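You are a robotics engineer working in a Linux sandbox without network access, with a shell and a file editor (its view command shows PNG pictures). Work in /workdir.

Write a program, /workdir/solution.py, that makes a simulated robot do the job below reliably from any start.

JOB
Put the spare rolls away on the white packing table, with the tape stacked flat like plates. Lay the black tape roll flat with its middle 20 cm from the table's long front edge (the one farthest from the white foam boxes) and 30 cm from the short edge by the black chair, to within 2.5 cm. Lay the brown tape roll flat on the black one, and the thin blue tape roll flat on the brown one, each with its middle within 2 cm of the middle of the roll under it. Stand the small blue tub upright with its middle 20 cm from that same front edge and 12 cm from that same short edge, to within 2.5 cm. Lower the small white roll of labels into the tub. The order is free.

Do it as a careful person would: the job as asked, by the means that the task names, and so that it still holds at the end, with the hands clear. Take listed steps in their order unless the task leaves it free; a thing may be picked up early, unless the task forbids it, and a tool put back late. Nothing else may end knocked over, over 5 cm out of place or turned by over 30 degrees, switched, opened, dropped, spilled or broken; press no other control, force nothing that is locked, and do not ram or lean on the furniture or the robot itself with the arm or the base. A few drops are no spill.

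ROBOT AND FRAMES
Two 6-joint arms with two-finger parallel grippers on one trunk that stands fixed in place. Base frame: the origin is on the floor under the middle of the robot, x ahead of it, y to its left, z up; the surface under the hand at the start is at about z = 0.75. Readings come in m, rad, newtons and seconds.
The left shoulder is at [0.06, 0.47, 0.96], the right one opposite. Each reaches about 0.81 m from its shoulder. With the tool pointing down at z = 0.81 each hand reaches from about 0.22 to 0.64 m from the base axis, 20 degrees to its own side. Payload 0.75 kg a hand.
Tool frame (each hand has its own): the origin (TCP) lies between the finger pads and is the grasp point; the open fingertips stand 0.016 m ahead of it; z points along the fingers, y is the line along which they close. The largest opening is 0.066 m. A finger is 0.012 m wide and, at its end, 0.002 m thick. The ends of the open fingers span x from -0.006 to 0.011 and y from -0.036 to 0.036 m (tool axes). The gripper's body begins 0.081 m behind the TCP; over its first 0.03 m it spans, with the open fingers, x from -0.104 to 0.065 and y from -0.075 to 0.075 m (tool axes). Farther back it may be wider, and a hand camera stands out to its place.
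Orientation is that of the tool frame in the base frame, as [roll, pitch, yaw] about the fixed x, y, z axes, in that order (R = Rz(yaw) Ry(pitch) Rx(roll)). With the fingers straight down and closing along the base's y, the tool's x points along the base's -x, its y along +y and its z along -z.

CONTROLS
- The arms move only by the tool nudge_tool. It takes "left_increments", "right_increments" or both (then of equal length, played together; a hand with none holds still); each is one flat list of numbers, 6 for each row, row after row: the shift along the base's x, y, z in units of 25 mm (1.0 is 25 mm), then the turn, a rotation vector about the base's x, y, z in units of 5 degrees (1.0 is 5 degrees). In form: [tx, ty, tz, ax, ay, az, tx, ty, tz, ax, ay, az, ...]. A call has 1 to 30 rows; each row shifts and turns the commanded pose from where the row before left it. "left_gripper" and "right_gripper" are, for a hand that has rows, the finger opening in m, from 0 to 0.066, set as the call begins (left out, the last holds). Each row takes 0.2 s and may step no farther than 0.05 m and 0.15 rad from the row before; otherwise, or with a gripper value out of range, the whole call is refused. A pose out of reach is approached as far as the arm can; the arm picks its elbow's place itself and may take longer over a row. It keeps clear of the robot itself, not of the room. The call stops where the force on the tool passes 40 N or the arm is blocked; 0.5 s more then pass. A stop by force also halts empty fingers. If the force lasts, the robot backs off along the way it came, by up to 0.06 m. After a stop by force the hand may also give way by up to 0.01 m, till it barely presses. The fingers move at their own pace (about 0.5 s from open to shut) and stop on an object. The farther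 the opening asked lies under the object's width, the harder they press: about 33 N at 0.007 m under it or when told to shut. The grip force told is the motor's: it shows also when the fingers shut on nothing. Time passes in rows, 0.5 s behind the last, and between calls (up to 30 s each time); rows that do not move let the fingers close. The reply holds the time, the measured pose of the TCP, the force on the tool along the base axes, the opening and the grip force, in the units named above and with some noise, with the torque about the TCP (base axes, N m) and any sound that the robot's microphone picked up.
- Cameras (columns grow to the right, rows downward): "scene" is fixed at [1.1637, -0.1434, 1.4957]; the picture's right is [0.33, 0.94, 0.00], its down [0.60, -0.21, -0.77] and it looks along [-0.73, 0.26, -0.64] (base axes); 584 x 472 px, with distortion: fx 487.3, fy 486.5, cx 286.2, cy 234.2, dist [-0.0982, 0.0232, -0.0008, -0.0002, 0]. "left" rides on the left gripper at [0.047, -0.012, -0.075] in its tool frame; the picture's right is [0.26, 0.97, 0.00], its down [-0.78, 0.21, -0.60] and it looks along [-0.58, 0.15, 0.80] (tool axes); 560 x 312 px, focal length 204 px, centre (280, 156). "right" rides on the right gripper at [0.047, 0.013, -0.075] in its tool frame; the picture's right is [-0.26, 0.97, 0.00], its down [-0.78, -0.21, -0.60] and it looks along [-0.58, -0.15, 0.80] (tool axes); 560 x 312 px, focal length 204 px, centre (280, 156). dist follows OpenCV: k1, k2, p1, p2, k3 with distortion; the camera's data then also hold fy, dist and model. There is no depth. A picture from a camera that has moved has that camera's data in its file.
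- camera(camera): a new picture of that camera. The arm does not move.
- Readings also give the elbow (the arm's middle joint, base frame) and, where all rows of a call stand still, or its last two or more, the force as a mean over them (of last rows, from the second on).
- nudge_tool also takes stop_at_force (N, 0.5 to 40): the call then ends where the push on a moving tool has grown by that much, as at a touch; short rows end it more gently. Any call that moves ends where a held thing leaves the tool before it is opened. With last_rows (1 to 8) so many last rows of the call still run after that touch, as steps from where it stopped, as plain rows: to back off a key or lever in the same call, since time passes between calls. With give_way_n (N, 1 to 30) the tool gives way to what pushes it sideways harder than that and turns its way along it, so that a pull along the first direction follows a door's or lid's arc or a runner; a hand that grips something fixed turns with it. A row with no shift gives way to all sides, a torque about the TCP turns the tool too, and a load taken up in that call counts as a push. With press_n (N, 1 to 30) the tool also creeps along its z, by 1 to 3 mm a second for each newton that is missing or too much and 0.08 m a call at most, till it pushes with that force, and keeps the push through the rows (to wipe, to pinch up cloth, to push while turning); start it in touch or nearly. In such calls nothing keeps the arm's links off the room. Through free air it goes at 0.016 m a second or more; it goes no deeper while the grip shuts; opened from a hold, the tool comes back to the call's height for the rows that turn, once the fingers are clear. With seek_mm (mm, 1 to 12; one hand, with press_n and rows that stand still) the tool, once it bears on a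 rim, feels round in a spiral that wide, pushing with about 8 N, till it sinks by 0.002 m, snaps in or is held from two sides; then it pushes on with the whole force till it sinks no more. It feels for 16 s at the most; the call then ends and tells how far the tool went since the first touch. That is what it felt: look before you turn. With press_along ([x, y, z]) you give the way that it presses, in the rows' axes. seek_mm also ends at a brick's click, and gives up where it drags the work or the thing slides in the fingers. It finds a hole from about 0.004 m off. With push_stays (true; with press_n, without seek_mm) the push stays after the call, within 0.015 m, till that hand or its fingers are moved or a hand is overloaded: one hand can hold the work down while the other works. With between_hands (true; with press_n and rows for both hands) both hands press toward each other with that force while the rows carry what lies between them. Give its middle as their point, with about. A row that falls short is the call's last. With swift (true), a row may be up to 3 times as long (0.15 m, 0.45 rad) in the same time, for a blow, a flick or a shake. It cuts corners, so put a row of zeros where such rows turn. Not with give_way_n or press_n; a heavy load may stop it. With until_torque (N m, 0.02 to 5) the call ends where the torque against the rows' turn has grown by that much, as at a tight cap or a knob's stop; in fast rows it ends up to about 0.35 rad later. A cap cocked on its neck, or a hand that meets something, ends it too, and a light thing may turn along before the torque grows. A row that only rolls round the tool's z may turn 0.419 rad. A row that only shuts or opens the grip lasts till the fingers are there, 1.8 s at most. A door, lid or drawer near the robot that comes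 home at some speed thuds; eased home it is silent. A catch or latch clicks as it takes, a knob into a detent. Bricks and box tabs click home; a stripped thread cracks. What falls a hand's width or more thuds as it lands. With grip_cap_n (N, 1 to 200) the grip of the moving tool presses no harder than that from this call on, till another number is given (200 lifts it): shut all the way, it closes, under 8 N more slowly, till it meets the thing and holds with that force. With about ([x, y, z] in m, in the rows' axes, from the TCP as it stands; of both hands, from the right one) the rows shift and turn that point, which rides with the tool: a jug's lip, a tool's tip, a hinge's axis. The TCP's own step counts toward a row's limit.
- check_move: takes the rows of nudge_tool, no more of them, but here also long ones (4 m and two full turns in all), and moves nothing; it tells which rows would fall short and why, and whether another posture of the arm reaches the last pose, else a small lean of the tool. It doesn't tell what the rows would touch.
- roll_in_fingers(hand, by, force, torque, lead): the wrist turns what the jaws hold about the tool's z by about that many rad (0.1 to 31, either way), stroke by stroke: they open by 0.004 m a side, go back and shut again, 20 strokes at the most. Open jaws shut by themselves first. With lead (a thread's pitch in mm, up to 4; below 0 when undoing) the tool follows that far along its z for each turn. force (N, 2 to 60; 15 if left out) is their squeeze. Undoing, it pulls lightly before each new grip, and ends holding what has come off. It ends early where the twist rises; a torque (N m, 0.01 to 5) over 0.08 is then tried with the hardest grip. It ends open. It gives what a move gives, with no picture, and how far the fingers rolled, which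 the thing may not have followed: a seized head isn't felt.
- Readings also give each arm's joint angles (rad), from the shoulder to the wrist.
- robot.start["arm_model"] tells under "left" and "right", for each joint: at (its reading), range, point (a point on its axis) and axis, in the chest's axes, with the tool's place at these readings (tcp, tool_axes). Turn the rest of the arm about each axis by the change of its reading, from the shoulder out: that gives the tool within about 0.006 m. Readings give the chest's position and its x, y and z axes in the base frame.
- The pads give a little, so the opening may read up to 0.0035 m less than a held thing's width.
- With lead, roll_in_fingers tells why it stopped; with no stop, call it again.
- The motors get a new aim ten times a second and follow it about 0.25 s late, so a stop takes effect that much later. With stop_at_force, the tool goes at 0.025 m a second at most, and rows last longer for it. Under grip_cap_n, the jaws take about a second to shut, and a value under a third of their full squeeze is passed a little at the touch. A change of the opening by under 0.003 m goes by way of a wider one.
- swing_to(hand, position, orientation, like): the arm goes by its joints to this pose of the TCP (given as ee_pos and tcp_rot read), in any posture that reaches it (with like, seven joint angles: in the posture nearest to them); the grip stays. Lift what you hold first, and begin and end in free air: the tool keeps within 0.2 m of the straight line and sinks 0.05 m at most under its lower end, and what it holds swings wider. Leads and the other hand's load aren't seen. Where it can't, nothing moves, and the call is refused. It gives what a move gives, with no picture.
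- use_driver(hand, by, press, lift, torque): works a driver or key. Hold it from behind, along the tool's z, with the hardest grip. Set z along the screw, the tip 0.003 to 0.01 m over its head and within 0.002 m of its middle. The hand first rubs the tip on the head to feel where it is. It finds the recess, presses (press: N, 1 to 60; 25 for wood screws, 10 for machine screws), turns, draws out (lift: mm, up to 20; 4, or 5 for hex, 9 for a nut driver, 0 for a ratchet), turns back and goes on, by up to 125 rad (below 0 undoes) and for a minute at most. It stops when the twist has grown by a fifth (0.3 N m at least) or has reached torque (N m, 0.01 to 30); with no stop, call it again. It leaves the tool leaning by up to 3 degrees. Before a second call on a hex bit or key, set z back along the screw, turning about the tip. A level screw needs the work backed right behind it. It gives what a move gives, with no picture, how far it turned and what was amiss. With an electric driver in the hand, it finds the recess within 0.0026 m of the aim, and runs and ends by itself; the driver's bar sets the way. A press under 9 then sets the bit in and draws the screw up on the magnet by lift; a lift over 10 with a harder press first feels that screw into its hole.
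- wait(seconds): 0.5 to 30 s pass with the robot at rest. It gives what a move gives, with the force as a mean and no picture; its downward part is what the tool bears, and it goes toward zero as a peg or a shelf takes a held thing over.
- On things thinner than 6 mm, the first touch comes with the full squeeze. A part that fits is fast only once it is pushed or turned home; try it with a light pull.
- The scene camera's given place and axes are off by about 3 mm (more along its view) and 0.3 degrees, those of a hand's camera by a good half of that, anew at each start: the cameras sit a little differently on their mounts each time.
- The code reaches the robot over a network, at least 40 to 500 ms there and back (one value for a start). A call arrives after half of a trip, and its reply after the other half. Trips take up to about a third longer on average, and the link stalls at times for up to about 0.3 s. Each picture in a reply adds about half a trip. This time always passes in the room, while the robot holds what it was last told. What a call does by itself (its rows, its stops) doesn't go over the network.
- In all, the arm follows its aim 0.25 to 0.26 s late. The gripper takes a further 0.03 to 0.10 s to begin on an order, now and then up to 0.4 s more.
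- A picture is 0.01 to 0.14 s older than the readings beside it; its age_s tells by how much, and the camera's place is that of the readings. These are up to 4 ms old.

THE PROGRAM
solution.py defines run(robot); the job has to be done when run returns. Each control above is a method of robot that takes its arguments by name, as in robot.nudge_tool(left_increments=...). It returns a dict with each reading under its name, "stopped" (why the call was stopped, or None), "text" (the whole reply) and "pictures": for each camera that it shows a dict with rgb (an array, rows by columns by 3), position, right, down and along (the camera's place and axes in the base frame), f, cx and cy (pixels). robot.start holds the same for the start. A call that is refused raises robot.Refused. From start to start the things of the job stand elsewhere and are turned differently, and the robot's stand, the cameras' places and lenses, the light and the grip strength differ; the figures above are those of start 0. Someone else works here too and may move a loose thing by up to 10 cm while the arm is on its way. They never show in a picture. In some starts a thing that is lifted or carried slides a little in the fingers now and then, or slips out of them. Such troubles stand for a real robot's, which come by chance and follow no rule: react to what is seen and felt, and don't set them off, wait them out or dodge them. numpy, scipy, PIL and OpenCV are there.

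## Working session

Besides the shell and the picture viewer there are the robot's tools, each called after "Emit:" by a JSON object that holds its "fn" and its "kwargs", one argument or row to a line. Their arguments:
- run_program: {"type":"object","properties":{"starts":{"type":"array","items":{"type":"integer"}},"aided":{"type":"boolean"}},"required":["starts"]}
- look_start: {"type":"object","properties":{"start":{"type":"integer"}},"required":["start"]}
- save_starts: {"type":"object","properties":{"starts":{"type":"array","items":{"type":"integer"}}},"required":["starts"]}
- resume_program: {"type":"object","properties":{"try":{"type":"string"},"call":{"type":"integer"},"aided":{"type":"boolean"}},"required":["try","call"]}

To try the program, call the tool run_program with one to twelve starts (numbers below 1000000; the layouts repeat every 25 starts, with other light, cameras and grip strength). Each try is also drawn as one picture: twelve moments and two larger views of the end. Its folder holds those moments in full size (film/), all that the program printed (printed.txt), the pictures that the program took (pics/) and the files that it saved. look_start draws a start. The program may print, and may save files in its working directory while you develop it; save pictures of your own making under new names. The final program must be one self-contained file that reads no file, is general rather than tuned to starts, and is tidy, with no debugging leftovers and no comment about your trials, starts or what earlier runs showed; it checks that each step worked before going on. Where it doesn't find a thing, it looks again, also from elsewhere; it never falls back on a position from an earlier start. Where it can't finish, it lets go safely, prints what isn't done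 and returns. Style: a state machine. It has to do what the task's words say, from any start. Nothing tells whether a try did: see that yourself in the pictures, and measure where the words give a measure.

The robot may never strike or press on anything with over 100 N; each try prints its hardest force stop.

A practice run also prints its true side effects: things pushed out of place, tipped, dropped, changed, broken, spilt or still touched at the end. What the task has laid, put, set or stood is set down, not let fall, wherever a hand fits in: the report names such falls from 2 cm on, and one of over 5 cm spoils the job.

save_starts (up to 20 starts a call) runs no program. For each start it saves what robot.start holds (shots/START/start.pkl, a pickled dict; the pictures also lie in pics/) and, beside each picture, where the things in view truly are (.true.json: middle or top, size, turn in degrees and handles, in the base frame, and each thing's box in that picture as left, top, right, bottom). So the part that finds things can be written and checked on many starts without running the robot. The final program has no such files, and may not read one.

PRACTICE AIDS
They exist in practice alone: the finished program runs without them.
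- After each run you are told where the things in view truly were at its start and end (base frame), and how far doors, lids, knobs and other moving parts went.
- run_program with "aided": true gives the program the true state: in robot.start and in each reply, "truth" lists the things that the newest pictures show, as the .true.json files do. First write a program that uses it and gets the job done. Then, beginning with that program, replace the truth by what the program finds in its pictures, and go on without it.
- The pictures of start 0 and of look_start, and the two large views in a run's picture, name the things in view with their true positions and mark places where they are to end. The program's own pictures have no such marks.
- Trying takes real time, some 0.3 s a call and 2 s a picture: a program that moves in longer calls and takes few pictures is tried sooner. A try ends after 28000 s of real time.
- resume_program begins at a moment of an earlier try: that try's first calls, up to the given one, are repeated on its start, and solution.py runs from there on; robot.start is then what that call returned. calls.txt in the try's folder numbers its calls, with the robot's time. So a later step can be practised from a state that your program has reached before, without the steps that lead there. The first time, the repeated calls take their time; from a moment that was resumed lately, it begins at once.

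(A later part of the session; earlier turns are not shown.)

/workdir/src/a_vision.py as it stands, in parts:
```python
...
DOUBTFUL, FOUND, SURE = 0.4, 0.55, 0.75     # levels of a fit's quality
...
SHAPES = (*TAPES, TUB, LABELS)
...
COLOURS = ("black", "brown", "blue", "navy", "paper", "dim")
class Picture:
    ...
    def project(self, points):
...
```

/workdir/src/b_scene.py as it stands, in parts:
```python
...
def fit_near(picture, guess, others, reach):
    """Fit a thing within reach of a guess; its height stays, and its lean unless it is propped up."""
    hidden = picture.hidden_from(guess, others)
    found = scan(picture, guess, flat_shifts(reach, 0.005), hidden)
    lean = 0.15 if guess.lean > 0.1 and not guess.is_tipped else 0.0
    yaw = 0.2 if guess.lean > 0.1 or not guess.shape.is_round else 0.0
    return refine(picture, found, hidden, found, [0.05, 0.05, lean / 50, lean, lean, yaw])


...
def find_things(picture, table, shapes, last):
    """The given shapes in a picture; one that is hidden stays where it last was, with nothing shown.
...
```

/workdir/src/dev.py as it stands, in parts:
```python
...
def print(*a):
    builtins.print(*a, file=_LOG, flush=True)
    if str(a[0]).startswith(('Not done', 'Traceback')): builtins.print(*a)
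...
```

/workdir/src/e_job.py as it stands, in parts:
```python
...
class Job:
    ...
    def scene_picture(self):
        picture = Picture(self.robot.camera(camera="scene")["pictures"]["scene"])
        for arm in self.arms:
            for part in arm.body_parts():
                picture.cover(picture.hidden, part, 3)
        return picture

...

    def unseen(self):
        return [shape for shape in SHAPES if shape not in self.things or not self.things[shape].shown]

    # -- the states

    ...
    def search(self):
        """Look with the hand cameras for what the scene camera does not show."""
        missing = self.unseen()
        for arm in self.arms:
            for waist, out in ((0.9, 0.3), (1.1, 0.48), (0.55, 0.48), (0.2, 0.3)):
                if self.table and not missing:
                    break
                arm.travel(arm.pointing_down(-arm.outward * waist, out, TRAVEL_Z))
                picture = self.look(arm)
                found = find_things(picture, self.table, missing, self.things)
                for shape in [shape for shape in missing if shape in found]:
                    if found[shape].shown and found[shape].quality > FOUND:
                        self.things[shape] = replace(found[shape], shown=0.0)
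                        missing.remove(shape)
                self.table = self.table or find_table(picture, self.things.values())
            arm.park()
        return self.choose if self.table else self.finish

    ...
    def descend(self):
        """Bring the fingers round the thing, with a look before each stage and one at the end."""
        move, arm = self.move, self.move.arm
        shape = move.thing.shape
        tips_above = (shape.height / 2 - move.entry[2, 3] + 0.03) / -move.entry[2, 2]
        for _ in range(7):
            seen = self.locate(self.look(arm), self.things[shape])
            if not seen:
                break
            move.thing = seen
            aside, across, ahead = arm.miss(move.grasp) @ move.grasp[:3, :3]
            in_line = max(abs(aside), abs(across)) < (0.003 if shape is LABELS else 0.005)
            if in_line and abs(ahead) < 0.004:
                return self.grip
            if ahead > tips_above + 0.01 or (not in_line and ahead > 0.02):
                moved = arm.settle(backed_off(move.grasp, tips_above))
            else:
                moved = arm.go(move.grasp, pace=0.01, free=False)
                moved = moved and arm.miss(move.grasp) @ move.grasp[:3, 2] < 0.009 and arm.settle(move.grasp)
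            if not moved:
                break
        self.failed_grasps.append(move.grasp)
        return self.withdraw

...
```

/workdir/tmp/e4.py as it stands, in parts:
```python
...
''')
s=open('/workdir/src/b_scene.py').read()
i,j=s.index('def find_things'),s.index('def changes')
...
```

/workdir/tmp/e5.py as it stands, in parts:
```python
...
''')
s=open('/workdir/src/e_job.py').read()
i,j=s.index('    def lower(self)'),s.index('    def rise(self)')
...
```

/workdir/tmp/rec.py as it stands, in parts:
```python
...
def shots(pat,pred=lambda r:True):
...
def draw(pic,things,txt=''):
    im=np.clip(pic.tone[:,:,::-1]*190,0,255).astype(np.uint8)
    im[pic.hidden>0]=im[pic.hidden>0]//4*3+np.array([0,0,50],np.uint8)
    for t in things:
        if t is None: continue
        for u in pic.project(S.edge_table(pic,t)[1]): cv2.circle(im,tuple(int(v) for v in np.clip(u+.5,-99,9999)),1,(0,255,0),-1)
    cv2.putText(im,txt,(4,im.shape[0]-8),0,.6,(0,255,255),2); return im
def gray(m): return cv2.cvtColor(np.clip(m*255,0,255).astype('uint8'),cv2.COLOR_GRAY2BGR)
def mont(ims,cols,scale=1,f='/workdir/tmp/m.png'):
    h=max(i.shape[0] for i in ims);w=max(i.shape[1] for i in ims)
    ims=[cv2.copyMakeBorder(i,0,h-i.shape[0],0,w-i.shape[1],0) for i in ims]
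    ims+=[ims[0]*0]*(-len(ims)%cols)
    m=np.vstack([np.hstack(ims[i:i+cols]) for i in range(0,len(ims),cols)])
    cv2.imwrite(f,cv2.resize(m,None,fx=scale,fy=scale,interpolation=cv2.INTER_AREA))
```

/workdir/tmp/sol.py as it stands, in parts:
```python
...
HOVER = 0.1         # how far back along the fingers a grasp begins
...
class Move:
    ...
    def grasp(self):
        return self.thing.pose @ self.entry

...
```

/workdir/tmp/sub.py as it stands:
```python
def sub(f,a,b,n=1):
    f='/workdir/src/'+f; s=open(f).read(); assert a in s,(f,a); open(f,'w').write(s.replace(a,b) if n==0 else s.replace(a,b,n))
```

```bash
cd /workdir; cat src/a_vision.py
```

```text
"""Stack three rolls of tape and put a roll of labels into a tub on the packing table.

The scene camera finds the table's edges and the five things. The hand cameras
correct every grasp and every set-down. A state machine picks the next step from
what it sees, so a thing that was moved or that slipped is found and taken again.
"""
from collections import Counter
from dataclasses import dataclass, field, replace
from functools import cache

import cv2
import numpy as np
from scipy.ndimage import gaussian_filter1d, map_coordinates, maximum_filter1d
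from scipy.optimize import least_squares
from scipy.spatial.transform import Rotation

UP = np.array([0.0, 0.0, 1.0])
TABLE_Z = 0.75
SEARCH_AREA = ((0.15, 0.82), (-0.5, 0.62))
CELL = 0.01
TUB_FLOOR = 0.004
DOUBTFUL, FOUND, SURE = 0.4, 0.55, 0.75     # levels of a fit's quality
PLATFORM = np.array([[-0.18, -0.61, 0.79], [0.18, 0.61, 0.84]])


# ---------------------------------------------------------------- geometry

def turn(vector):
    """Rotation matrix of a rotation vector."""
    return Rotation.from_rotvec(vector).as_matrix()


def turn_vector(matrix):
    return Rotation.from_matrix(matrix).as_rotvec()


def turn_about(axis, angle):
    """Rotation matrices about the x, y or z axis (0, 1 or 2) for any array of angles."""
    i, j = (axis + 1) % 3, (axis + 2) % 3
    matrix = np.zeros(np.shape(angle) + (3, 3))
    matrix[..., axis, axis] = 1
    matrix[..., i, i] = matrix[..., j, j] = np.cos(angle)
    matrix[..., j, i], matrix[..., i, j] = np.sin(angle), -np.sin(angle)
    return matrix


def yaw_matrix(angle):
    return turn_about(2, angle)


def turn_onto(a, b):
    """Shortest rotation that takes the unit vector a to the unit vector b."""
    axis = np.cross(a, b)
    sine = np.linalg.norm(axis)
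    return turn(axis / max(sine, 1e-9) * np.arctan2(sine, a @ b))


def unit(v):
    return v / np.maximum(np.linalg.norm(v, axis=-1, keepdims=True), 1e-9)


def ramp(x, zero, one):
    return np.clip((x - zero) / (one - zero), 0.0, 1.0)


def grid(*ranges):
    return np.stack(np.meshgrid(*ranges, indexing="ij"), -1).reshape(-1, len(ranges))


def flat_shifts(reach, step):
    steps = np.arange(-round(reach / step), round(reach / step) + 1) * step
    return grid(steps, steps, [0.0])


def frame(axes, position):
    """Poses as 4 x 4 matrices."""
    pose = np.zeros(np.broadcast_shapes(np.shape(axes)[:-2], np.shape(position)[:-1]) + (4, 4))
    pose[..., :3, :3], pose[..., :3, 3], pose[..., 3, 3] = axes, position, 1
    return pose


def shifted(pose, shift):
    return frame(pose[..., :3, :3], pose[..., :3, 3] + shift)


def backed_off(pose, distance):
    """A tool pose drawn back along its fingers."""
    return shifted(pose, -distance * pose[..., :3, 2])


def placed_at(pose, points):
    return points @ np.swapaxes(pose[..., :3, :3], -1, -2) + pose[..., None, :3, 3]


def step_between(a, b):
    """Shift and rotation vector from pose a to pose b."""
    return b[:3, 3] - a[:3, 3], turn_vector(b[:3, :3] @ a[:3, :3].T)


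def poses_between(a, b, parts):
    shift, rotation = step_between(a, b)
    return frame(turn(parts[:, None] * rotation) @ a[:3, :3], a[:3, 3] + parts[:, None] * shift)


# ---------------------------------------------------------------- the things

@dataclass(frozen=True)
class Shape:
    """An upright solid whose section is a rounded rectangle (a circle for the rolls)."""
    name: str
    colour: str
    height: float
    radius: float               # of the corners, at the top
    bore: float = 0.0           # inner radius of a roll
    core: float = 0.0           # outer radius of a roll's cardboard core
    straight: tuple = (0.0, 0.0)  # half lengths of the straight sides
    taper: tuple = (0.0, 0.0)   # how much narrower the foot is, on each side

    @property
    def is_round(self):
        return self.straight == (0.0, 0.0)

    @property
    def wall(self):
        return self.radius - self.bore if self.is_round else 0.002

    @property
    def extent(self):
        return float(np.hypot(*self.straight) + self.radius)

    @cache
    def loops(self):
        """Points round the outer edges of the top and of the foot, and their outward normals."""
        half = UP * self.height / 2
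        if self.is_round:
            angle = np.linspace(0, 2 * np.pi, 56, endpoint=False)
            normal = np.c_[np.cos(angle), np.sin(angle), 0 * angle]
            return normal * self.radius + half, normal * self.radius - half, normal
        signs = np.array([[1, 1, 0], [-1, 1, 0], [-1, -1, 0], [1, -1, 0]])
        spots, normals = [], []
        for k in range(4):
            for angle in (k + np.linspace(0, 1, 5)) * np.pi / 2:
                spots.append(signs[k])
                normals.append([np.cos(angle), np.sin(angle), 0.0])
            for part in np.linspace(0, 1, int(self.straight[k % 2] / 0.0035))[1:-1]:
                spots.append(signs[k] + part * (signs[(k + 1) % 4] - signs[k]))
                normals.append(normals[-1])
        spots, normal = np.array(spots), np.array(normals)
        top = spots * [*self.straight, 0] + self.radius * normal
        return top + half, top - spots * [*self.taper, 0] - half, normal


BLACK = Shape("black tape roll", "black", 0.048, 0.0575, bore=0.038, core=0.0413)
BROWN = Shape("brown tape roll", "brown", 0.048, 0.0535, bore=0.038, core=0.038)
BLUE = Shape("blue tape roll", "blue", 0.025, 0.056, bore=0.038, core=0.0413)
LABELS = Shape("roll of labels", "paper", 0.074, 0.027, bore=0.011, core=0.013)
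TUB = Shape("blue tub", "navy", 0.088, 0.011, straight=(0.054, 0.028), taper=(0.006, 0.008))
TAPES = (BLACK, BROWN, BLUE)
SHAPES = (*TAPES, TUB, LABELS)


@dataclass
class Thing:
    """A shape at a pose, how much of its edges lay in view, and how well those matched."""
    shape: Shape
    centre: np.ndarray
    axes: np.ndarray = field(default_factory=lambda: np.eye(3))
    quality: float = 0.0
    shown: float = 0.0

    @property
    def pose(self):
        return frame(self.axes, self.centre)

    def at(self, pose):
        return replace(self, centre=pose[:3, 3], axes=pose[:3, :3])

    @property
    def lean(self):
        return float(np.arccos(np.clip(self.axes[2, 2], -1, 1)))

    @property
    def is_tipped(self):
        return self.lean > 1.2

    def moved(self, rotation, about, shift=0.0):
        return replace(self, centre=about + rotation @ (self.centre - about) + shift,
                       axes=rotation @ self.axes)

    @property
    def foot(self):
        return float(self.hull()[:, 2].min())

    @property
    def top(self):
        return float(self.hull()[:, 2].max())

    def offset_from(self, point):
        return float(np.hypot(*(self.centre[:2] - point[:2])))

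    def distance(self, points, hollow=True):
        """Signed distance of points from this thing's wall, or from all of its volume."""
        shape = self.shape
        local = (points - self.centre) @ self.axes
        down = np.clip(0.5 - local[..., 2:] / shape.height, 0, 1)
        corner = abs(local[..., :2]) - shape.straight + down * shape.taper
        across = (np.linalg.norm(np.maximum(corner, 0), axis=-1)
                  + np.minimum(corner.max(-1), 0) - shape.radius)
        if hollow:
            across = np.maximum(across, -across - shape.wall)
        beyond = abs(local[..., 2]) - shape.height / 2
        return (np.hypot(np.maximum(across, 0), np.maximum(beyond, 0))
                + np.minimum(np.maximum(across, beyond), 0))

    def hull(self):
        return self.centre + np.vstack(self.shape.loops()[:2]) @ self.axes.T

    def gap_to(self, other):
        """The distance between two things' volumes; below 0 where they overlap."""
        gaps = []
        for a, b in ((self, other), (other, self)):
            top, foot = np.split(b.hull(), 2)
            gaps.append(a.distance(np.vstack([top, foot, (top + foot) / 2, b.centre]), hollow=False).min())
        return min(gaps)

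    def edges(self, eye):
        """The edges seen from eye, as (colour, points, tangents, way into that colour)."""
        shape, axes = self.shape, self.axes
        if shape.is_round and (eye - self.centre) @ axes[:, 2] < 0:
            axes = axes * [1, -1, -1]
        eye = (eye - self.centre) @ axes
        top, foot, normal = shape.loops()
        half = UP * shape.height / 2
        along = np.cross(UP, normal)
        facing = np.sum(np.cross(along, top - foot) * (eye - top), 1)
        side = facing > 0
        at_top, at_foot = side != (eye[2] > half[2]), side != (eye[2] < -half[2])
        parts = [(top[at_top], along[at_top]), (foot[at_foot], along[at_foot])]
        for i in np.flatnonzero(side != np.roll(side, -1)):
            j = (i + 1) % len(side)
            w = facing[i] / (facing[i] - facing[j])
            a, b = top[i] + w * (top[j] - top[i]), foot[i] + w * (foot[j] - foot[i])
            steps = np.linspace(0.15, 0.85, int(shape.height / 0.008))[:, None]
            parts.append((a + steps * (b - a), np.tile(unit(b - a), (len(steps), 1))))
        outline, outline_along = (np.vstack(p) for p in zip(*parts))
        if shape is LABELS and not self.is_tipped:      # its shaded side looks like the table
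            found = [("paper", top, along, -normal),
                     ("brown", normal * shape.core + half, along, -normal)]
        else:
            found = [(shape.colour, outline, outline_along, -outline)]
        if shape in TAPES and unit(eye - half)[2] > 0.3:
            upper, lower = normal * shape.bore + half, normal * shape.bore - half
            through = lower + (eye - lower) * shape.height / (eye[2] + half[2])
            far = np.hypot(*through.T[:2]) < shape.bore - 0.004
            through = upper + (upper - eye) * shape.height / max(eye[2] - half[2], 1e-3)
            near = np.hypot(*through.T[:2]) < shape.bore
            if self.lean > 0.15 or self.centre[2] - half[2] < TABLE_Z + 0.02:   # else a like core may lie below
                found.append(("brown", lower[far], along[far], normal[far]))
            if shape is BROWN:
                found.append(("dim", upper[~near], along[~near], -normal[~near]))
                found.append(("brown", upper[near], along[near], normal[near]))
            elif shape is BLACK:
                found.append(("brown", normal * shape.core + half, along, -normal))
            else:
                found.append(("blue", normal * shape.core + half, along, normal))
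        result = []
        for colour, p, tangent, hint in found:
            across = unit(np.cross(tangent, eye - p))
            across *= np.sign(np.sum(across * hint, 1))[:, None]
            result.append((colour, self.centre + p @ axes.T, tangent @ axes.T, across @ axes.T))
        return result


def standing(shape, xy, foot=TABLE_Z, yaw=0.0):
    return Thing(shape, np.array([xy[0], xy[1], foot + shape.height / 2]), yaw_matrix(yaw))


def rests_on(thing, under):
    """Whether a roll lies flat on another one, or the labels are down in the tub."""
    if under.shape is TUB:
        return (thing.shape is LABELS and under.lean < 0.3 and thing.foot < under.top - 0.03
                and under.distance(thing.centre, hollow=False) < 0)
    return (thing.lean < 0.15 and abs(thing.foot - under.top) < 0.012
            and thing.offset_from(under.centre) < under.shape.radius)


def clashes(thing, other):
    """Whether two things overlap more than real ones can; a leaning roll may hook over a rim."""
    slack = 0.018 if max(thing.lean, other.lean) > 0.1 else 0.009
    return not (rests_on(thing, other) or rests_on(other, thing)) and thing.gap_to(other) < -slack


# ---------------------------------------------------------------- pictures

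COLOURS = ("black", "brown", "blue", "navy", "paper", "dim")


class Picture:
    """A camera picture, white-balanced on the table, with a soft mask for each colour."""

    def __init__(self, shot):
        self.eye = np.array(shot["position"], float)
        self.axes = Rotation.from_matrix([shot["right"], shot["down"], shot["along"]]).as_matrix()
        self.focal = np.array([shot["f"], shot.get("fy", shot["f"])])
        self.middle = np.array([shot["cx"], shot["cy"]]) - 0.5
        self.distortion = np.array(shot.get("dist", np.zeros(5)), float)
        rgb = cv2.GaussianBlur(np.asarray(shot["rgb"], np.float32), (0, 0), 0.6)
        self.size = np.array(rgb.shape[1::-1])
        self.hidden = np.zeros(rgb.shape[:2], np.uint8)
        self.tone = rgb / self.table_white(rgb)
        r, g, b = np.moveaxis(self.tone, 2, 0)
        light = (r + g + b) / 3
        warmth = (r - b) / (r + b + 0.1)
        hue = (g - r) / (np.maximum(b - r, 0) + 0.02)
        bluish = ramp(-warmth, 0.05, 0.14)
        masks = {
            "black": ramp(light, 0.6, 0.42) * ramp(abs(warmth), 0.17, 0.1),
            "brown": ramp(warmth, 0.07, 0.15),
            "blue": bluish * ramp(hue, 0.12, 0.22) * ramp(hue, 0.75, 0.55),
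            "navy": bluish * ramp(hue, 0.24, 0.14),
            "paper": np.max([ramp(light + 4 * warmth, 1.02, 1.2) * ramp(light, 0.55, 0.7),
                             ramp(warmth, 0.015, 0.04) * ramp(warmth, 0.16, 0.11) * ramp(light, 0.3, 0.45),
                             ramp(rgb.min(2), 240, 250)], 0),
            "dim": ramp(light, 0.48, 0.3),
        }
        self.masks = np.stack([masks[name] for name in COLOURS])
        # Shade tints both sides of an edge alike, so edges also go by the step in warmth.
        self.levels = np.stack([masks[name] * (1 - 2 * warmth) if name in ("blue", "navy") else
                                masks[name] + 4 * np.clip(warmth, -0.06, 0.07) * (name == "brown")
                                for name in COLOURS])
        self.light, self.green = light, g - (r + b) / 2
        self.glare = cv2.erode((rgb.min(2) > 240).astype(np.uint8), np.ones((5, 5), np.uint8)) > 0
        self.bare = (light > 0.45) & (abs(warmth) < 0.08)

    def correct(self, motion):
        """Move the camera to where it truly is."""
        self.eye, self.axes = placed_at(motion, self.eye[None])[0], self.axes @ motion[:3, :3].T

    def table_white(self, rgb):
        spots = grid(np.arange(0.22, 0.8, 0.005), np.arange(-0.3, 0.75, 0.005), [TABLE_Z])
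        pixels = self.project(spots)
        u, v = np.unique(np.round(pixels[self.shows(pixels)]).astype(int), axis=0).T
        seen = rgb[v, u] if len(u) > 200 else rgb.reshape(-1, 3)
        light = seen.min(1)
        return np.maximum(np.median(seen[light >= 0.8 * np.percentile(light, 95)], 0), 1.0)

    def project(self, points):
        x, y, depth = np.moveaxis((points - self.eye) @ self.axes.T, -1, 0)
        depth = np.maximum(depth, 2e-3)
        x, y = x / depth, y / depth
        k1, k2, p1, p2, k3 = self.distortion
        r2 = np.minimum(x * x + y * y, 1.2)
        gain = 1 + r2 * (k1 + r2 * (k2 + r2 * k3))
        bent = np.stack([x * gain + 2 * p1 * x * y + p2 * (r2 + 2 * x * x),
                         y * gain + 2 * p2 * x * y + p1 * (r2 + 2 * y * y)], -1)
        return bent * self.focal + self.middle

    def cell(self, pixels):
        u, v = np.moveaxis(np.clip(np.round(pixels), 0, self.size - 1).astype(int), -1, 0)
        return v, u

    def shows(self, pixels, hidden=None):
        inside = np.all((pixels > 2) & (pixels < self.size - 3), -1)
        return inside & ((self.hidden if hidden is None else hidden)[self.cell(pixels)] == 0)

    def washes_out(self, pixels, colour):
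        """Where an edge of white paper is lost in an overexposed patch."""
        return self.glare[self.cell(pixels)] & (colour == COLOURS.index("paper"))

    def cover(self, mask, points, margin=2):
        """Paint the convex body spanned by points into mask."""
        outline = cv2.convexHull(np.clip(self.project(points), -4000, 4000).astype(np.int32))
        cv2.fillConvexPoly(mask, outline, 1)
        cv2.polylines(mask, [outline], True, 1, 2 * margin + 1)

    def pixel_size(self, point):
        return float(np.linalg.norm(point - self.eye) / self.focal[0])

    def hidden_from(self, thing, others):
        """Mask of what the robot and the other things hide of this thing."""
        mask = self.hidden.copy()
        for other in others:
            apart = other.centre - thing.centre
            if np.hypot(*apart[:2]) < 0.04:
                in_front = other.shape is LABELS or (apart[2] > 0 and thing.shape is not LABELS)
            else:
                in_front = apart[:2] @ (self.eye - (other.centre + thing.centre) / 2)[:2] > 0
            if in_front:
                self.cover(mask, other.hull(), 1)
        return mask


# ---------------------------------------------------------------- fitting things to pictures

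def edge_table(picture, thing):
    """All edge samples of a thing in flat arrays: colour index, point, tangent, inward way."""
    edges = thing.edges(picture.eye)
    colour = np.concatenate([np.full(len(p), COLOURS.index(c)) for c, p, _, _ in edges])
    return (colour, *(np.vstack([edge[k] for edge in edges]) for k in (1, 2, 3)))


def blend(match, seen, colour):
    """One figure for how well the edges match: every colour that is in view must show."""
    of_colour = colour[:, None] == np.unique(colour)
    shown = (1.0 * seen) @ of_colour
    share = ((match * seen) @ of_colour + 0.6) / (shown + 3)
    weight = shown / (shown + 4) + 0.01
    return np.exp(np.sum(weight * np.log(share), -1) / weight.sum(-1))


def scan(picture, thing, shifts, hidden):
    """The best of the given shifts of a thing, by the colours on both sides of its edges."""
    colour, points, _, inward = (column[::2] for column in edge_table(picture, thing))
    offset = inward * max(0.004, 1.5 * picture.pixel_size(thing.centre))
    points = points + shifts[:, None]
    inner, outer = picture.project(points + offset), picture.project(points - offset)
    seen = picture.shows(inner, hidden) & picture.shows(outer, hidden)
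    seen &= ~picture.washes_out((inner + outer) / 2, colour)
    match = picture.masks[(colour, *picture.cell(inner))]
    match = match * (1 - 0.8 * picture.masks[(colour, *picture.cell(outer))])
    score = blend(match, seen, colour)
    best = np.argmax(score * np.exp(-np.sum(shifts ** 2, 1) / 0.12 ** 2))
    return replace(thing, centre=thing.centre + shifts[best], quality=float(score[best]))


def measure_edges(picture, thing, hidden, reach):
    """Look across each edge for the colour step: points, normals, offsets (px), strengths."""
    colour, points, tangent, inward = edge_table(picture, thing)
    pixels = picture.project(points)
    normal = unit(picture.project(points + 1e-4 * tangent) - pixels)[:, ::-1] * [1, -1]
    normal *= np.sign(np.sum(normal * (picture.project(points + 1e-4 * inward) - pixels), 1))[:, None]
    pad = 4 if picture.pixel_size(thing.centre) < 0.0015 else 3
    steps = np.arange(-int(2 * reach) - pad, int(2 * reach) + pad + 1) / 2
    line = pixels[:, None] + steps[:, None] * normal[:, None]
    where = [line[..., 1], line[..., 0]]
    tone = np.stack([map_coordinates(picture.tone[..., k], where, order=1, mode="nearest")
                     for k in range(3)], -1)
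    slope = np.linalg.norm(np.gradient(tone, axis=1), axis=2)
    slope = gaussian_filter1d(slope, 0.8, axis=1)
    level = picture.levels[(colour[:, None], *picture.cell(line))]
    match = np.clip(level[:, 2 * pad:] - level[:, :-2 * pad], 0, 1)
    match *= picture.shows(line[:, pad:-pad], hidden)
    before, here, after = (slope[:, pad + k:len(steps) - pad + k] for k in (-1, 0, 1))
    match *= (here >= before) & (here >= after)
    best = np.argmax(match * np.sqrt(here) * np.exp(-0.7 * (steps[pad:-pad] / reach) ** 2), 1)
    pick = np.arange(len(best)), best
    bend = np.minimum(before[pick] - 2 * here[pick] + after[pick], -1e-6)
    offset = steps[pad:-pad][best] + np.clip(0.25 * (before[pick] - after[pick]) / bend, -0.3, 0.3)
    seen = picture.shows(pixels, hidden) & ~picture.washes_out(pixels, colour)
    return colour, points, normal, offset, ramp(match[pick], 0.1, 0.5), seen


def refine(picture, thing, hidden, prior, spread, pivot=None):
    """Fit a pose to the edges.

    spread tells how far it may be from prior: along and about the axes of pivot,
    which by default are the base's axes at the thing's middle.
    """
    pivot = frame(np.eye(3), prior.centre) if pivot is None else pivot
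    axes, spread = pivot[:3, :3], np.maximum(spread, 1e-6)
    fine = max(1.0, 0.0012 / picture.pixel_size(thing.centre))
    for reach in np.array([5, 4, 3, 2.5, 2, 2, 1.5]) * fine:
        colour, points, normal, offset, strength, seen = measure_edges(picture, thing, hidden, max(reach, 2))
        pixels = picture.project(points)
        moved = thing.pose @ np.linalg.inv(prior.pose) @ pivot
        ways = [*axes.T, *(np.cross(axis, points - moved[:3, 3]) for axis in axes.T)]
        slopes = np.stack([np.sum((picture.project(points + 1e-5 * w) - pixels) * normal, 1)
                           for w in ways], 1) / 1e-5
        strayed = (np.array(step_between(pivot, moved)) @ axes).ravel()
        step = np.zeros(6)
        for _ in range(4):
            weight = strength * seen / (1 + ((offset - slopes @ step) / (0.35 * reach)) ** 2) / 4
            normal_matrix = (slopes.T * weight) @ slopes + np.diag(spread ** -2)
            step = np.linalg.solve(normal_matrix, (slopes.T * weight) @ offset - strayed / spread ** 2)
        thing = thing.moved(turn(axes @ step[3:]), moved[:3, 3], axes @ step[:3])
    match = strength * ramp(abs(offset - slopes @ step), 1.0 + 0.8 * fine, 0.8 + 0.4 * fine)
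    return replace(thing, quality=float(blend(match, seen, colour)), shown=float(seen.mean()))
```

```bash
cd /workdir; ls runs/013_start208 | head -70; cat tmp/rec.py; cat tmp/t31.py
```

```text
calls.txt
d005_find.jpg
d009_find.jpg
d010_loc.jpg
d012_loc.jpg
d015_loc.jpg
d018_hold.jpg
d020_hold.jpg
d021_find.jpg
d033_find.jpg
d038_find.jpg
d039_loc.jpg
d041_loc.jpg
d044_loc.jpg
d047_hold.jpg
d049_hold.jpg
d050_find.jpg
d062_find.jpg
d066_find.jpg
d067_loc.jpg
d071_loc.jpg
d075_loc.jpg
d078_hold.jpg
d080_hold.jpg
d081_find.jpg
d092_find.jpg
d097_find.jpg
d098_loc.jpg
d101_loc.jpg
d104_loc.jpg
d107_hold.jpg
d109_hold.jpg
d110_find.jpg
d110_loc.jpg
d120_find.jpg
film
film.png
joints.pkl
log.txt
pics
printed.txt
shots.pkl
solution.py
import pickle,glob,cv2,numpy as np,types
import sol as S
from dataclasses import replace
np.set_printoptions(suppress=True,linewidth=200,precision=1)
SH={s.name:s for s in S.SHAPES}
def T(t): return S.Thing(SH[t[0]],t[1],t[2],t[3],t[4])
class R:
    def __init__(s,start): s.start=start
    def camera(s,camera):
        sh=dict(s.rec['shot']); sh['rgb']=cv2.imdecode(sh['rgb'],1); return {'pictures':{camera:sh}}
def shots(pat,pred=lambda r:True):
    for f in sorted(glob.glob('/workdir/runs/'+pat+'/shots.pkl')):
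        D=pickle.load(open(f,'rb')); rb=R(D['start']); run=f.split('/')[-2]
        for r in D['shots']:
            r['run']=run
            if not pred(r): continue
            rb.rec=r; job=S.Job(rb)
            for a in job.arms:
                a.errors,a.joints,a.reading,a.gap,n=r['arms'][a.side]; a.nsight=n
            job.things={SH[t[0]]:T(t) for t in r['things']}
            job.held=SH.get(r['held'])
            if r['table']: job.table=S.Table(*r['table'])
            if r['move']:
                side,t,hold,foot,yaw=r['move']; t=T(t)
                job.move=S.Move(job.arms[side=='right'],t,S.Goal(t.shape,foot),hold,hold,yaw,0)
            yield r,job
def draw(pic,things,txt=''):
    im=np.clip(pic.tone[:,:,::-1]*190,0,255).astype(np.uint8)
    im[pic.hidden>0]=im[pic.hidden>0]//4*3+np.array([0,0,50],np.uint8)
    for t in things:
        if t is None: continue
        for u in pic.project(S.edge_table(pic,t)[1]): cv2.circle(im,tuple(int(v) for v in np.clip(u+.5,-99,9999)),1,(0,255,0),-1)
    cv2.putText(im,txt,(4,im.shape[0]-8),0,.6,(0,255,255),2); return im
def gray(m): return cv2.cvtColor(np.clip(m*255,0,255).astype('uint8'),cv2.COLOR_GRAY2BGR)
def mont(ims,cols,scale=1,f='/workdir/tmp/m.png'):
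    h=max(i.shape[0] for i in ims);w=max(i.shape[1] for i in ims)
    ims=[cv2.copyMakeBorder(i,0,h-i.shape[0],0,w-i.shape[1],0) for i in ims]
    ims+=[ims[0]*0]*(-len(ims)%cols)
    m=np.vstack([np.hstack(ims[i:i+cols]) for i in range(0,len(ims),cols)])
    cv2.imwrite(f,cv2.resize(m,None,fx=scale,fy=scale,interpolation=cv2.INTER_AREA))
from rec import *
import time
for pat,ns in (('010_start201',(64,65)),('011_start208',(127,)),('010_start204',(134,)),('011_start212',(126,218,601))):
  for r,job in shots(pat,lambda r:r['n'] in ns):
    t0=time.time(); p=job.scene_picture(); F=S.find_things(p,job.table,S.SHAPES,job.things)
    print(pat,r['n'],' | '.join(f"{s.colour} q{F[s].quality:.2f} l{np.degrees(F[s].lean):.0f} {(F[s].centre-r['truth'][s.name]['centre'])*1000}" if s in F else s.colour+' MISSING' for s in S.SHAPES),'%.1fs'%(time.time()-t0))
```

View /workdir/runs/013_start208/d120_find.jpg

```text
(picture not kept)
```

```bash
cd /workdir; grep -n " lost" -A75 runs/013_start213/log.txt | cut -c1-220 | head -90; echo; grep -n " lost" -A95 runs/013_start204/log.txt | cut -c1-220 | head -100
```

```text
174:206s #130 lost
175-207s #131 withdraw
176-207s #131 survey
177-     go#132 miss [-0.6  1.3 -3. ] F [-0.9 -0.6 -8.3] gap 66.1 
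178-     go#135 miss [ 1.8 -0.7  2.9] F [1.3 0.8 6.7] gap 66.1 
179-     find#136 black q0.90 s0.25 l0 [-2.1 -3.2 -0. ] tl0 | brown q0.82 s1.00 l0 [-2.1 -3.1 -0. ] tl0 | blue q0.89 s1.00 l0 [-2.1 -2.8  0.5] tl0 | navy q0.94 s1.00 l0 [-3.6 -4.1 -0. ] tl0 | paper q0.78 s0.71 l90 [ 0.7 
180-218s #136 choose
181-    roll of labels left ASIDE cost 7.73 tilt 33 [325.7  21.8 777. ] [250. -40. 750.]
182-218s #136 approach
183-     go#140 miss [ 4.1 -2.5  0.8] F [ 0.4 -3.7  6.8] gap 66.1 
184-     find#141 blue q0.90 s1.00 l0 [-2.1 -2.8  0.5] tl0 | brown q0.82 s1.00 l0 [-2.1 -3.1 -0. ] tl0 | navy q0.94 s1.00 l0 [-3.6 -4.1 -0. ] tl0 | paper q0.77 s0.71 l90 [ 0.8 -2.  -0. ] tl90 []
185-235s #141 descend
186-     calib [] [-0.2 -0.2  0.2  1.5 -0.5 -2.4] [-0.8 -6.3]
187-     locate#142 paper q0.86 s1.00 l90 [ 2.6 -4.   0. ] tl90 [ 1.9 -1.7  0. ]
188-     go#144 miss [ 47.7 -70.1   6.2] F [-4.9  5.6 -5.8] gap 66.1 
189-     go#145 miss [ 58.8 -70.3   1.8] F [-21.   25.3  -2.7] gap 66.1 
190-250s #145 withdraw
191-     go#146 miss [ 17.6 -28.3   8.3] F [ 7.7 -9.9 -4.8] gap 66.1 
192-251s #146 survey
193-     go#147 miss [ 4.6 -4.5  4.5] F [ 20.2 -22.4   4.7] gap 66.1 
194-     go#149 miss [0.9 0.7 3.6] F [  0. -10.  -6.] gap 66.1 
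195-     find#150 black q0.90 s0.25 l0 [-2.1 -3.2 -0. ] tl0 | brown q0.83 s1.00 l0 [-2.1 -3.1 -0. ] tl0 | blue q0.89 s1.00 l0 [-2.1 -2.8  0.5] tl0 | navy q0.94 s1.00 l0 [-3.6 -4.1 -0. ] tl0 | paper q0.78 s0.71 l90 [ 0.6 
196-260s #150 choose
197-    roll of labels left ASIDE cost 7.72 tilt 33 [325.6  21.8 777. ] [250. -40. 750.]
198-260s #150 approach
199-     go#154 miss [ 5.3 -3.3  1.1] F [ 0.6 -3.5  6.2] gap 66.1 
200-     find#155 blue q0.90 s1.00 l0 [-2.2 -2.8  0.5] tl0 | brown q0.83 s1.00 l0 [-2.1 -3.1 -0. ] tl0 | navy q0.94 s1.00 l0 [-3.6 -4.1 -0. ] tl0 | paper q0.78 s0.71 l90 [ 0.7 -2.  -0. ] tl90 []
201-275s #155 descend
202-     calib [] [-0.2 -0.2  0.2  1.5 -0.5 -2.4] [-0.8 -6.3]
203-     locate#156 paper q0.87 s1.00 l90 [ 2.2 -4.   0.2] tl90 [ 1.5 -1.8  0.2]
204-     go#157 miss [ 94.1 -37.1  15.6] F [  5.8 -13.4  -4.9] gap 66.1 
205-278s #157 withdraw
206-     go#158 miss [-0.1  1.1 -9. ] F [  6.4 -14.1  -3.9] gap 66.1 
207-280s #158 survey
208-     go#159 miss [-0.6  2.6 -0.3] F [ 1.8 -0.5 -9.1] gap 66.1 
209-     go#162 miss [ 0.8  0.4 -0.7] F [ 2.5 11.3  6.4] gap 66.1 
210-     find#163 black q0.90 s0.25 l0 [-2.1 -3.2 -0. ] tl0 | brown q0.82 s1.00 l0 [-2.1 -3.1 -0. ] tl0 | blue q0.90 s1.00 l0 [-2.1 -2.8  0.5] tl0 | navy q0.94 s1.00 l0 [-3.6 -4.1 -0. ] tl0 | paper q0.77 s0.71 l90 [ 0.7 
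211-293s #163 choose
212-    roll of labels left ASIDE cost 7.73 tilt 33 [325.7  21.8 777. ] [250. -40. 750.]
213-293s #163 approach
214-     go#167 miss [ 2.  -6.4 -1.9] F [ 0.5 -3.6  5.4] gap 66.1 
215-     find#168 blue q0.89 s1.00 l0 [-2.1 -2.8  0.5] tl0 | brown q0.83 s1.00 l0 [-2.1 -3.1 -0. ] tl0 | navy q0.94 s1.00 l0 [-3.6 -4.1 -0. ] tl0 | paper q0.78 s0.71 l90 [ 0.7 -2.1 -0. ] tl90 []
216-308s #168 descend
217-     calib [] [-0.2 -0.2  0.2  1.5 -0.5 -2.4] [-0.8 -6.3]
218-     locate#169 paper q0.86 s1.00 l90 [ 2.5 -3.9 -0.1] tl90 [ 1.8 -1.7 -0.1]
219-     go#170 miss [ 60.8 -42.4  25.5] F [  6.2 -13.3  -2.8] gap 66.1 
220-316s #170 withdraw
221-     go#171 miss [ 15.8 -40.5   0.6] F [ 0.8  2.  -8.7] gap 66.1 
222-317s #171 survey
223-     go#172 miss [ 4.7 -9.8 34.5] F [ 10.8 -27.2   1.1] gap 66.1 
224-     go#173 miss [ 0.  -5.  -3.7] F [ 11.1 -28.7   4. ] gap 66.1 
225-     go#176 miss [ 0.8  1.4 -1.8] F [ 2.7 11.5  5.4] gap 66.1 
226-     find#177 black q0.90 s0.25 l0 [-2.1 -3.2 -0. ] tl0 | brown q0.83 s1.00 l0 [-2.1 -3.1 -0. ] tl0 | blue q0.89 s1.00 l0 [-2.1 -2.8  0.5] tl0 | navy q0.93 s1.00 l0 [-3.7 -4.1 -0. ] tl0 | paper q0.77 s0.71 l90 [ 0.7 
227-329s #177 choose
228-    roll of labels left ASIDE cost 7.72 tilt 33 [325.7  21.8 777. ] [250. -40. 750.]
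229-329s #177 approach
230-     go#181 miss [12.7 -2.3  0.3] F [ 1.1 -3.5  6.7] gap 66.1 
231-     find#182 blue q0.90 s1.00 l0 [-2.1 -2.8  0.5] tl0 | brown q0.82 s1.00 l0 [-2.1 -3.1 -0. ] tl0 | navy q0.94 s1.00 l0 [-3.7 -4.1 -0. ] tl0 | paper q0.77 s0.71 l90 [ 0.6 -2.2 -0. ] tl90 []
232-343s #182 descend
233-     calib [] [-0.2 -0.2  0.2  1.5 -0.5 -2.4] [-0.8 -6.3]
234-     locate#183 paper q0.87 s1.00 l91 [ 2.9 -3.7 -0.6] tl90 [ 2.2 -1.5 -0.6]
235-     go#184 miss [114.1 -40.6  18.7] F [  6.8 -15.6  -4.2] gap 66.1 
236-346s #184 withdraw
237-     go#185 miss [ 0.4  1.3 -9.5] F [  6.1 -12.7  -3. ] gap 66.1 
238-348s #185 survey
239-     go#186 miss [-0.5  2.9 -1.1] F [ 1.2 -0.5 -9.8] gap 66.1 
240-     go#189 miss [ 1.1  0.2 -0.9] F [ 2.9 12.7  6. ] gap 66.1 
241-     find#190 black q0.89 s0.25 l0 [-2.1 -3.2 -0. ] tl0 | brown q0.83 s1.00 l0 [-2.1 -3.1 -0. ] tl0 | blue q0.89 s1.00 l0 [-2.1 -2.8  0.5] tl0 | navy q0.94 s1.00 l0 [-3.6 -4.1 -0. ] tl0 | paper q0.77 s0.71 l90 [ 0.7 
242-361s #190 choose
243-    roll of labels left ASIDE cost 7.72 tilt 33 [325.7  21.8 777. ] [250. -40. 750.]
244-361s #190 approach
245-     go#194 miss [ 2.1 -6.4 -1.7] F [-0.8 -2.7  5.6] gap 66.1 
246-     find#195 blue q0.90 s1.00 l0 [-2.1 -2.8  0.5] tl0 | brown q0.82 s1.00 l0 [-2.1 -3.1 -0. ] tl0 | navy q0.93 s1.00 l0 [-3.6 -4.1 -0. ] tl0 | paper q0.78 s0.71 l90 [ 0.7 -2.1 -0. ] tl90 []
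247-376s #195 descend
248-     calib [] [-0.2 -0.2  0.2  1.5 -0.5 -2.4] [-0.8 -6.3]
249-     locate#196 paper q0.88 s1.00 l90 [ 2.7 -4.  -0.4] tl90 [ 2.  -1.8 -0.4]

150:194s #111 lost
151-196s #112 withdraw
152-196s #112 survey
153-     go#113 miss [ 0.3 -0.4 -4.5] F [-1.1 -1.  -8.6] gap 65.9 
154-     go#115 miss [2.1 0.1 4.6] F [-0.3 -0.5  6.7] gap 65.9 
155-     find#116 black q0.87 s0.25 l0 [-0.6 -3.8 -0. ] tl0 | brown q0.89 s1.00 l0 [ 0.6 -3.8 -0. ] tl0 | blue q0.89 s1.00 l0 [-0.4 -3.6  0.5] tl0 | navy q0.91 s1.00 l0 [ 1.  -3.2 -0. ] tl0 | paper q0.68 s1.00 l90 [ 0.4 
156-205s #116 choose
157-    roll of labels right ASIDE cost 3.74 tilt 10 [463.4 -84.1 777. ] [ 590. -160.  750.]
158-205s #116 approach
159-     go#119 miss [ 1.1  0.9 -1.2] F [3.3 4.  6. ] gap 65.9 
160-     find#120 blue q0.90 s1.00 l0 [-0.4 -3.6  0.5] tl0 | brown q0.88 s0.92 l0 [ 0.6 -3.7 -0. ] tl0 | paper q0.45 s0.88 l90 [ 1.3 -3.7 -0. ] tl90 []
161-218s #120 descend
162-     calib ['blue 0.90 3', 'navy 0.89 1'] [-1.1  0.1  0.   4.  -1.3  1.6] [-0.8 -7.6]
163-     locate#121 paper q0.95 s0.55 l89 [ 2.1 -3.8 -0.3] tl90 [ 1.7 -0.7 -0.3]
164-     go#122 miss [14.  14.7 -4. ] F [ 4.   4.7 -1.7] gap 65.9 
165-     go#123 miss [14.8 15.9  8.9] F [10.2 10.4 12.9] gap 65.9 
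166-228s #123 withdraw
167-228s #123 survey
168-     go#125 miss [ 1.3 -0.1  4.5] F [-0.3 -0.8  7.3] gap 65.9 
169-     find#126 black q0.89 s0.25 l0 [-0.5 -3.8 -0. ] tl0 | brown q0.89 s1.00 l0 [ 0.6 -3.8 -0. ] tl0 | blue q0.89 s1.00 l0 [-0.4 -3.6  0.5] tl0 | navy q0.93 s0.89 l0 [ 0.8 -3.2 -0. ] tl0 | paper q0.69 s1.00 l90 [ 0.5 
170-235s #126 choose
171-    roll of labels right ASIDE cost 3.33 tilt 0 [463.5 -84.2 777. ] [ 530. -200.  750.]
172-235s #126 approach
173-     go#129 miss [4.7 2.7 0.3] F [3.5 5.  6. ] gap 65.9 
174-     find#130 blue q0.90 s1.00 l0 [-0.4 -3.6  0.5] tl0 | brown q0.88 s0.73 l0 [ 0.6 -3.9 -0. ] tl0 | paper q0.46 s0.54 l90 [-24.2   0.   -0. ] tl90 ['paper']
175-248s #130 withdraw
176-     go#131 miss [-2.  -0.4  1.1] F [-3.8 -2.3 -9.4] gap 65.9 
177-255s #131 survey
178-     go#132 miss [-1.1  0.2  0.4] F [-21.1 -22.   -9.3] gap 65.9 
179-     go#134 miss [ 1.5 -1.   3.9] F [-1.5  0.2  6.6] gap 65.9 
180-     find#135 black q0.90 s0.25 l0 [-0.5 -3.8 -0. ] tl0 | brown q0.89 s1.00 l0 [ 0.6 -3.8 -0. ] tl0 | blue q0.90 s1.00 l0 [-0.4 -3.6  0.5] tl0 | navy q0.91 s0.88 l0 [ 1.1 -3.1 -0. ] tl0 | paper q0.69 s1.00 l90 [ 0.5 
181-264s #135 choose
182-    roll of labels right ASIDE cost 3.34 tilt 0 [463.5 -84.1 777. ] [ 530. -200.  750.]
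183-264s #135 approach
184-     go#138 miss [2.2 0.2 2.2] F [2.8 5.  5.5] gap 65.9 
185-     find#139 blue q0.90 s1.00 l0 [-0.4 -3.6  0.5] tl0 | brown q0.89 s0.70 l0 [ 0.6 -3.9 -0. ] tl0 | paper q0.44 s0.76 l90 [ 0.5 -3.1 -0. ] tl90 []
186-278s #139 descend
187-     calib ['blue 0.93 3'] [-1.2  0.1  0.   4.  -1.3  1.4] [-1.7 -7.5]
188-     locate#140 paper q0.60 s0.93 l90 [ 2.1 -3.8 -0.9] tl90 [ 1.7 -0.7 -0.9]
189-Traceback (most recent call last):
190-  File "solution.py", line 1700, in run
191-    state = state()
192-  File "solution.py", line 1474, in descend
193-    moved = arm.settle(backed_off(move.grasp, tips_above))
194-  File "solution.py", line 919, in settle
195-    if not self.go(pose, pace=0.015):
196-           ~~~~~~~^^^^^^^^^^^^^^^^^^
197-  File "solution.py", line 1661, in g
198-    r = f(self, *a, **k); after(self, r, *a, **k); return r
199-  File "solution.py", line 908, in go
200-    path += list(self.joints_for(poses_between(last, pose, np.arange(1, rows + 1) / rows)))
201-                                                           ~~~~~~~~~^^^^^^^^^^^^^
202-numpy._core._exceptions._ArrayMemoryError: Unable to allocate 518. PiB for an array with shape (72946202444272656,) and data type int64
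203-
```

```bash
cd /workdir/tmp; cat sub.py; cat > t33.py <<'E'
import glob,re,collections,numpy as np
Q=collections.defaultdict(list)
for f in sorted(glob.glob('/workdir/runs/*/log.txt')):
    st=None
    for l in open(f):
        m=re.match(r'\d+s #\d+ (\w+)',l)
        if m: st=m[1]
        if 'find#' in l and st=='survey':
            for c,q,s,le in re.findall(r'(black|brown|blue|navy|paper) q([\d.]+) s([\d.]+) l(\d+)',l):
                Q[c].append((float(q),float(s),f.split('/')[-2],l.split()[0],int(le)))
for c,v in Q.items():
    q=np.array([a[0] for a in v]); print(c,len(q),np.percentile(q,[0,1,5,25,50]),[a for a in v if a[0]<0.6][:14])
E
python t33.py
```

```text
def sub(f,a,b,n=1):
    f='/workdir/src/'+f; s=open(f).read(); assert a in s,(f,a); open(f,'w').write(s.replace(a,b) if n==0 else s.replace(a,b,n))
black 267 [0.67   0.7164 0.8    0.87   0.89  ] []
brown 271 [0.45  0.577 0.67  0.8   0.84 ] [(0.57, 0.22, '008_start101', 'find#193', 0), (0.55, 0.2, '008_start104', 'find#160', 0), (0.45, 0.22, '008_start105', 'find#151', 0), (0.58, 0.0, '011_start212', 'find#631', 92), (0.58, 0.0, '011_start212', 'find#632', 92)]
blue 275 [0.52 0.53 0.85 0.89 0.9 ] [(0.53, 1.0, '011_start212', 'find#601', 42), (0.52, 1.0, '011_start212', 'find#602', 43), (0.52, 1.0, '011_start212', 'find#631', 43), (0.53, 1.0, '011_start212', 'find#632', 43)]
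navy 275 [0.67 0.68 0.72 0.79 0.86] []
paper 271 [0.51  0.653 0.78  0.865 0.92 ] [(0.59, 1.0, '010_start204', 'find#134', 90), (0.54, 1.0, '010_start204', 'find#165', 89), (0.51, 1.0, '013_start208', 'find#120', 90)]
```

```bash
cd /workdir/tmp; cat > e1.py <<'E'
from sub import sub
sub('e_job.py',"""        tips_above = (shape.height / 2 - move.entry[2, 3] + 0.03) / -move.entry[2, 2]
""","""        steepness = max(-move.grasp[2, 2], 0.5)
        tips_above = min((move.thing.top + 0.03 - move.grasp[2, 3]) / steepness, HOVER)
""")
sub('a_vision.py',"""    \"\"\"Whether two things overlap more than real ones can; a leaning roll may hook over a rim.\"\"\"
    slack = 0.018 if max(thing.lean, other.lean) > 0.1 else 0.009
""","""    \"\"\"Whether two things overlap more than real ones can; a propped roll may hook over a rim.\"\"\"
    slack = 0.018 if thing.is_propped or other.is_propped else 0.009
""")
sub('a_vision.py',"""        return self.lean > 1.2

""","""        return self.lean > 1.2

    @property
    def is_propped(self):
        return self.lean > 0.1 and not self.is_tipped

""")
sub('b_scene.py',"lean = 0.15 if guess.lean > 0.1 and not guess.is_tipped else 0.0","lean = 0.15 if guess.is_propped else 0.0")
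sub('e_job.py',"""    def unseen(self):
        return [shape for shape in SHAPES if shape not in self.things or not self.things[shape].shown]
""","""    def unseen(self):
        seen = [thing.shape for thing in self.things.values() if thing.shown and thing.quality > FOUND]
        return [shape for shape in SHAPES if shape not in seen]
""")
sub('e_job.py',"""                found = find_things(picture, self.table, missing, self.things)
                for shape in [shape for shape in missing if shape in found]:
                    if found[shape].shown and found[shape].quality > FOUND:
                        self.things[shape] = replace(found[shape], shown=0.0)
                        missing.remove(shape)
""","""                known = {shape: thing for shape, thing in self.things.items() if shape not in missing}
                for shape, thing in find_things(picture, self.table, missing, known).items():
                    if shape in missing and thing.quality > FOUND:
                        self.things[shape] = replace(thing, shown=0.0)
                        missing.remove(shape)
""")
E
python e1.py; sh dev.sh; cat > t34.py <<'E'
from rec import *
import time
ims=[]
for pat,ns in (('013_start208',(120,)),('013_start204',(116,120,130,139)),('013_start213',(136,))):
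  for r,job in shots(pat,lambda r:r['n'] in ns):
    t0=time.time(); p=job.scene_picture(); F=S.find_things(p,job.table,S.SHAPES,job.things)
    print(pat,r['n'],' | '.join(f"{s.colour} q{F[s].quality:.2f} s{F[s].shown:.2f} l{np.degrees(F[s].lean):.0f} {(F[s].centre-r['truth'][s.name]['centre'])*1000}" if s in F else s.colour+' MISSING' for s in S.SHAPES[3:]),'%.1fs'%(time.time()-t0), r['truth']['roll of labels'])
    c=np.array(r['truth']['roll of labels']['centre']); u,v=p.project(c).astype(int)
    cr=lambda im: cv2.resize(cv2.copyMakeBorder(im,60,60,60,60,0)[v:v+120,u:u+120],None,fx=2.5,fy=2.5,interpolation=cv2.INTER_CUBIC)
    ims+=[cr(draw(p,[F.get(S.LABELS)])),cr(gray(p.masks[S.COLOURS.index('paper')]))]
mont(ims,4)
E
python t34.py; python t31.py
```

```text
013_start208 120 navy q0.88 s1.00 l0 [ 1.7  1.4 -0. ] | paper q0.50 s1.00 l90 [492.8 330.3   0. ] 9.4s {'name': 'label roll', 'centre': [0.291, -0.118, 0.777], 'size': [0.054, 0.054, 0.074], 'yaw': -99.0, 'tilt': 90, 'foot_top_z': [0.742, 0.812]}
013_start204 116 navy q0.91 s1.00 l0 [ 1.  -3.2 -0. ] | paper q0.68 s1.00 l90 [ 0.4 -3.1 -0. ] 2.3s {'name': 'label roll', 'centre': [0.463, -0.081, 0.777], 'size': [0.054, 0.054, 0.074], 'yaw': 128.0, 'tilt': 90, 'foot_top_z': [0.739, 0.815]}
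013_start204 120 navy q0.83 s0.36 l0 [-3.  -3.5 -0. ] | paper q0.45 s0.88 l90 [ 1.3 -3.7 -0. ] 2.2s {'name': 'label roll', 'centre': [0.463, -0.081, 0.777], 'size': [0.054, 0.054, 0.074], 'yaw': 128.0, 'tilt': 90, 'foot_top_z': [0.739, 0.815]}
013_start204 130 navy q0.83 s0.39 l0 [-3.2 -3.6 -0. ] | paper q0.46 s0.54 l90 [-24.2   0.   -0. ] 3.8s {'name': 'label roll', 'centre': [0.463, -0.081, 0.777], 'size': [0.054, 0.054, 0.074], 'yaw': 128.0, 'tilt': 90, 'foot_top_z': [0.739, 0.815]}
013_start204 139 navy q0.82 s0.39 l0 [-3.2 -3.6 -0. ] | paper q0.44 s0.76 l90 [ 0.5 -3.1 -0. ] 2.5s {'name': 'label roll', 'centre': [0.463, -0.081, 0.777], 'size': [0.054, 0.054, 0.074], 'yaw': 128.0, 'tilt': 90, 'foot_top_z': [0.739, 0.815]}
013_start213 136 navy q0.94 s1.00 l0 [-3.6 -4.1 -0. ] | paper q0.78 s0.71 l90 [ 0.7 -2.2 -0. ] 3.0s {'name': 'label roll', 'centre': [0.325, 0.024, 0.777], 'size': [0.054, 0.054, 0.074], 'yaw': -141.0, 'tilt': 90, 'foot_top_z': [0.739, 0.815]}
010_start201 64 black q0.69 l0 [ 6.9 -0.7 -0. ] | brown q0.84 l41 [ 2.9 -0.1 -4.6] | blue q0.91 l0 [ 5.4 -1.8  0.5] | navy q0.79 l0 [ 5.5 -0.6 -0. ] | paper q0.88 l0 [ 7.5 -0.2 -0. ] 7.3s
010_start201 65 black q0.69 l0 [ 6.8 -0.7 -0. ] | brown q0.79 l57 [11.   3.2  2.9] | blue q0.91 l0 [ 5.4 -1.8  0.5] | navy q0.80 l0 [ 5.5 -0.5 -0. ] | paper q0.89 l0 [ 7.5 -0.2 -0. ] 7.5s
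011_start208 127 black q0.92 l0 [-0.1  1.  -0. ] | brown q0.84 l0 [ 0.8  0.3 -0. ] | blue q0.92 l0 [-0.2  0.3  0.5] | navy q0.85 l0 [ 2.   1.4 -0. ] | paper q0.70 l90 [ 0.7  0.7 -0. ] 4.9s
010_start204 134 black q0.90 l0 [-0.5 -4.5 -0. ] | brown q0.88 l0 [ 0.3 -3.2 -0. ] | blue q0.90 l0 [-0.4 -3.6  0.5] | navy q0.93 l0 [ 0.1 -3.5 -0. ] | paper q0.77 l90 [-0.1 -2.7 -0. ] 2.1s
011_start212 126 black q0.83 l0 [ 2.8 -3.1 -0. ] | brown q0.67 l46 [ 2.6 -5.9  2. ] | blue q0.89 l0 [ 0.6 -3.6  0.5] | navy q0.81 l0 [ 3.9 -4.  -0. ] | paper q0.93 l0 [ 2.6 -5.  -0. ] 9.3s
011_start212 218 black q0.80 l0 [ 2.2 -3.2 -0. ] | brown q0.66 l37 [ 2.3 -4.1  0.3] | blue q0.87 l0 [ 0.6 -3.6  0.5] | navy q0.73 l0 [ 4.2 -3.7 -0. ] | paper q0.90 l0 [ 2.9 -4.  -0. ] 2.2s
011_start212 601 black q0.92 l0 [ 4.3 -3.4 -0. ] | brown q0.87 l0 [12.8  0.2 -0. ] | blue q0.96 l0 [ 2.  -3.4  0.5] | navy q0.77 l0 [ 4.8 -3.4 -0. ] | paper q0.96 l0 [ 2.7 -2.6  0. ] 0.2s
```

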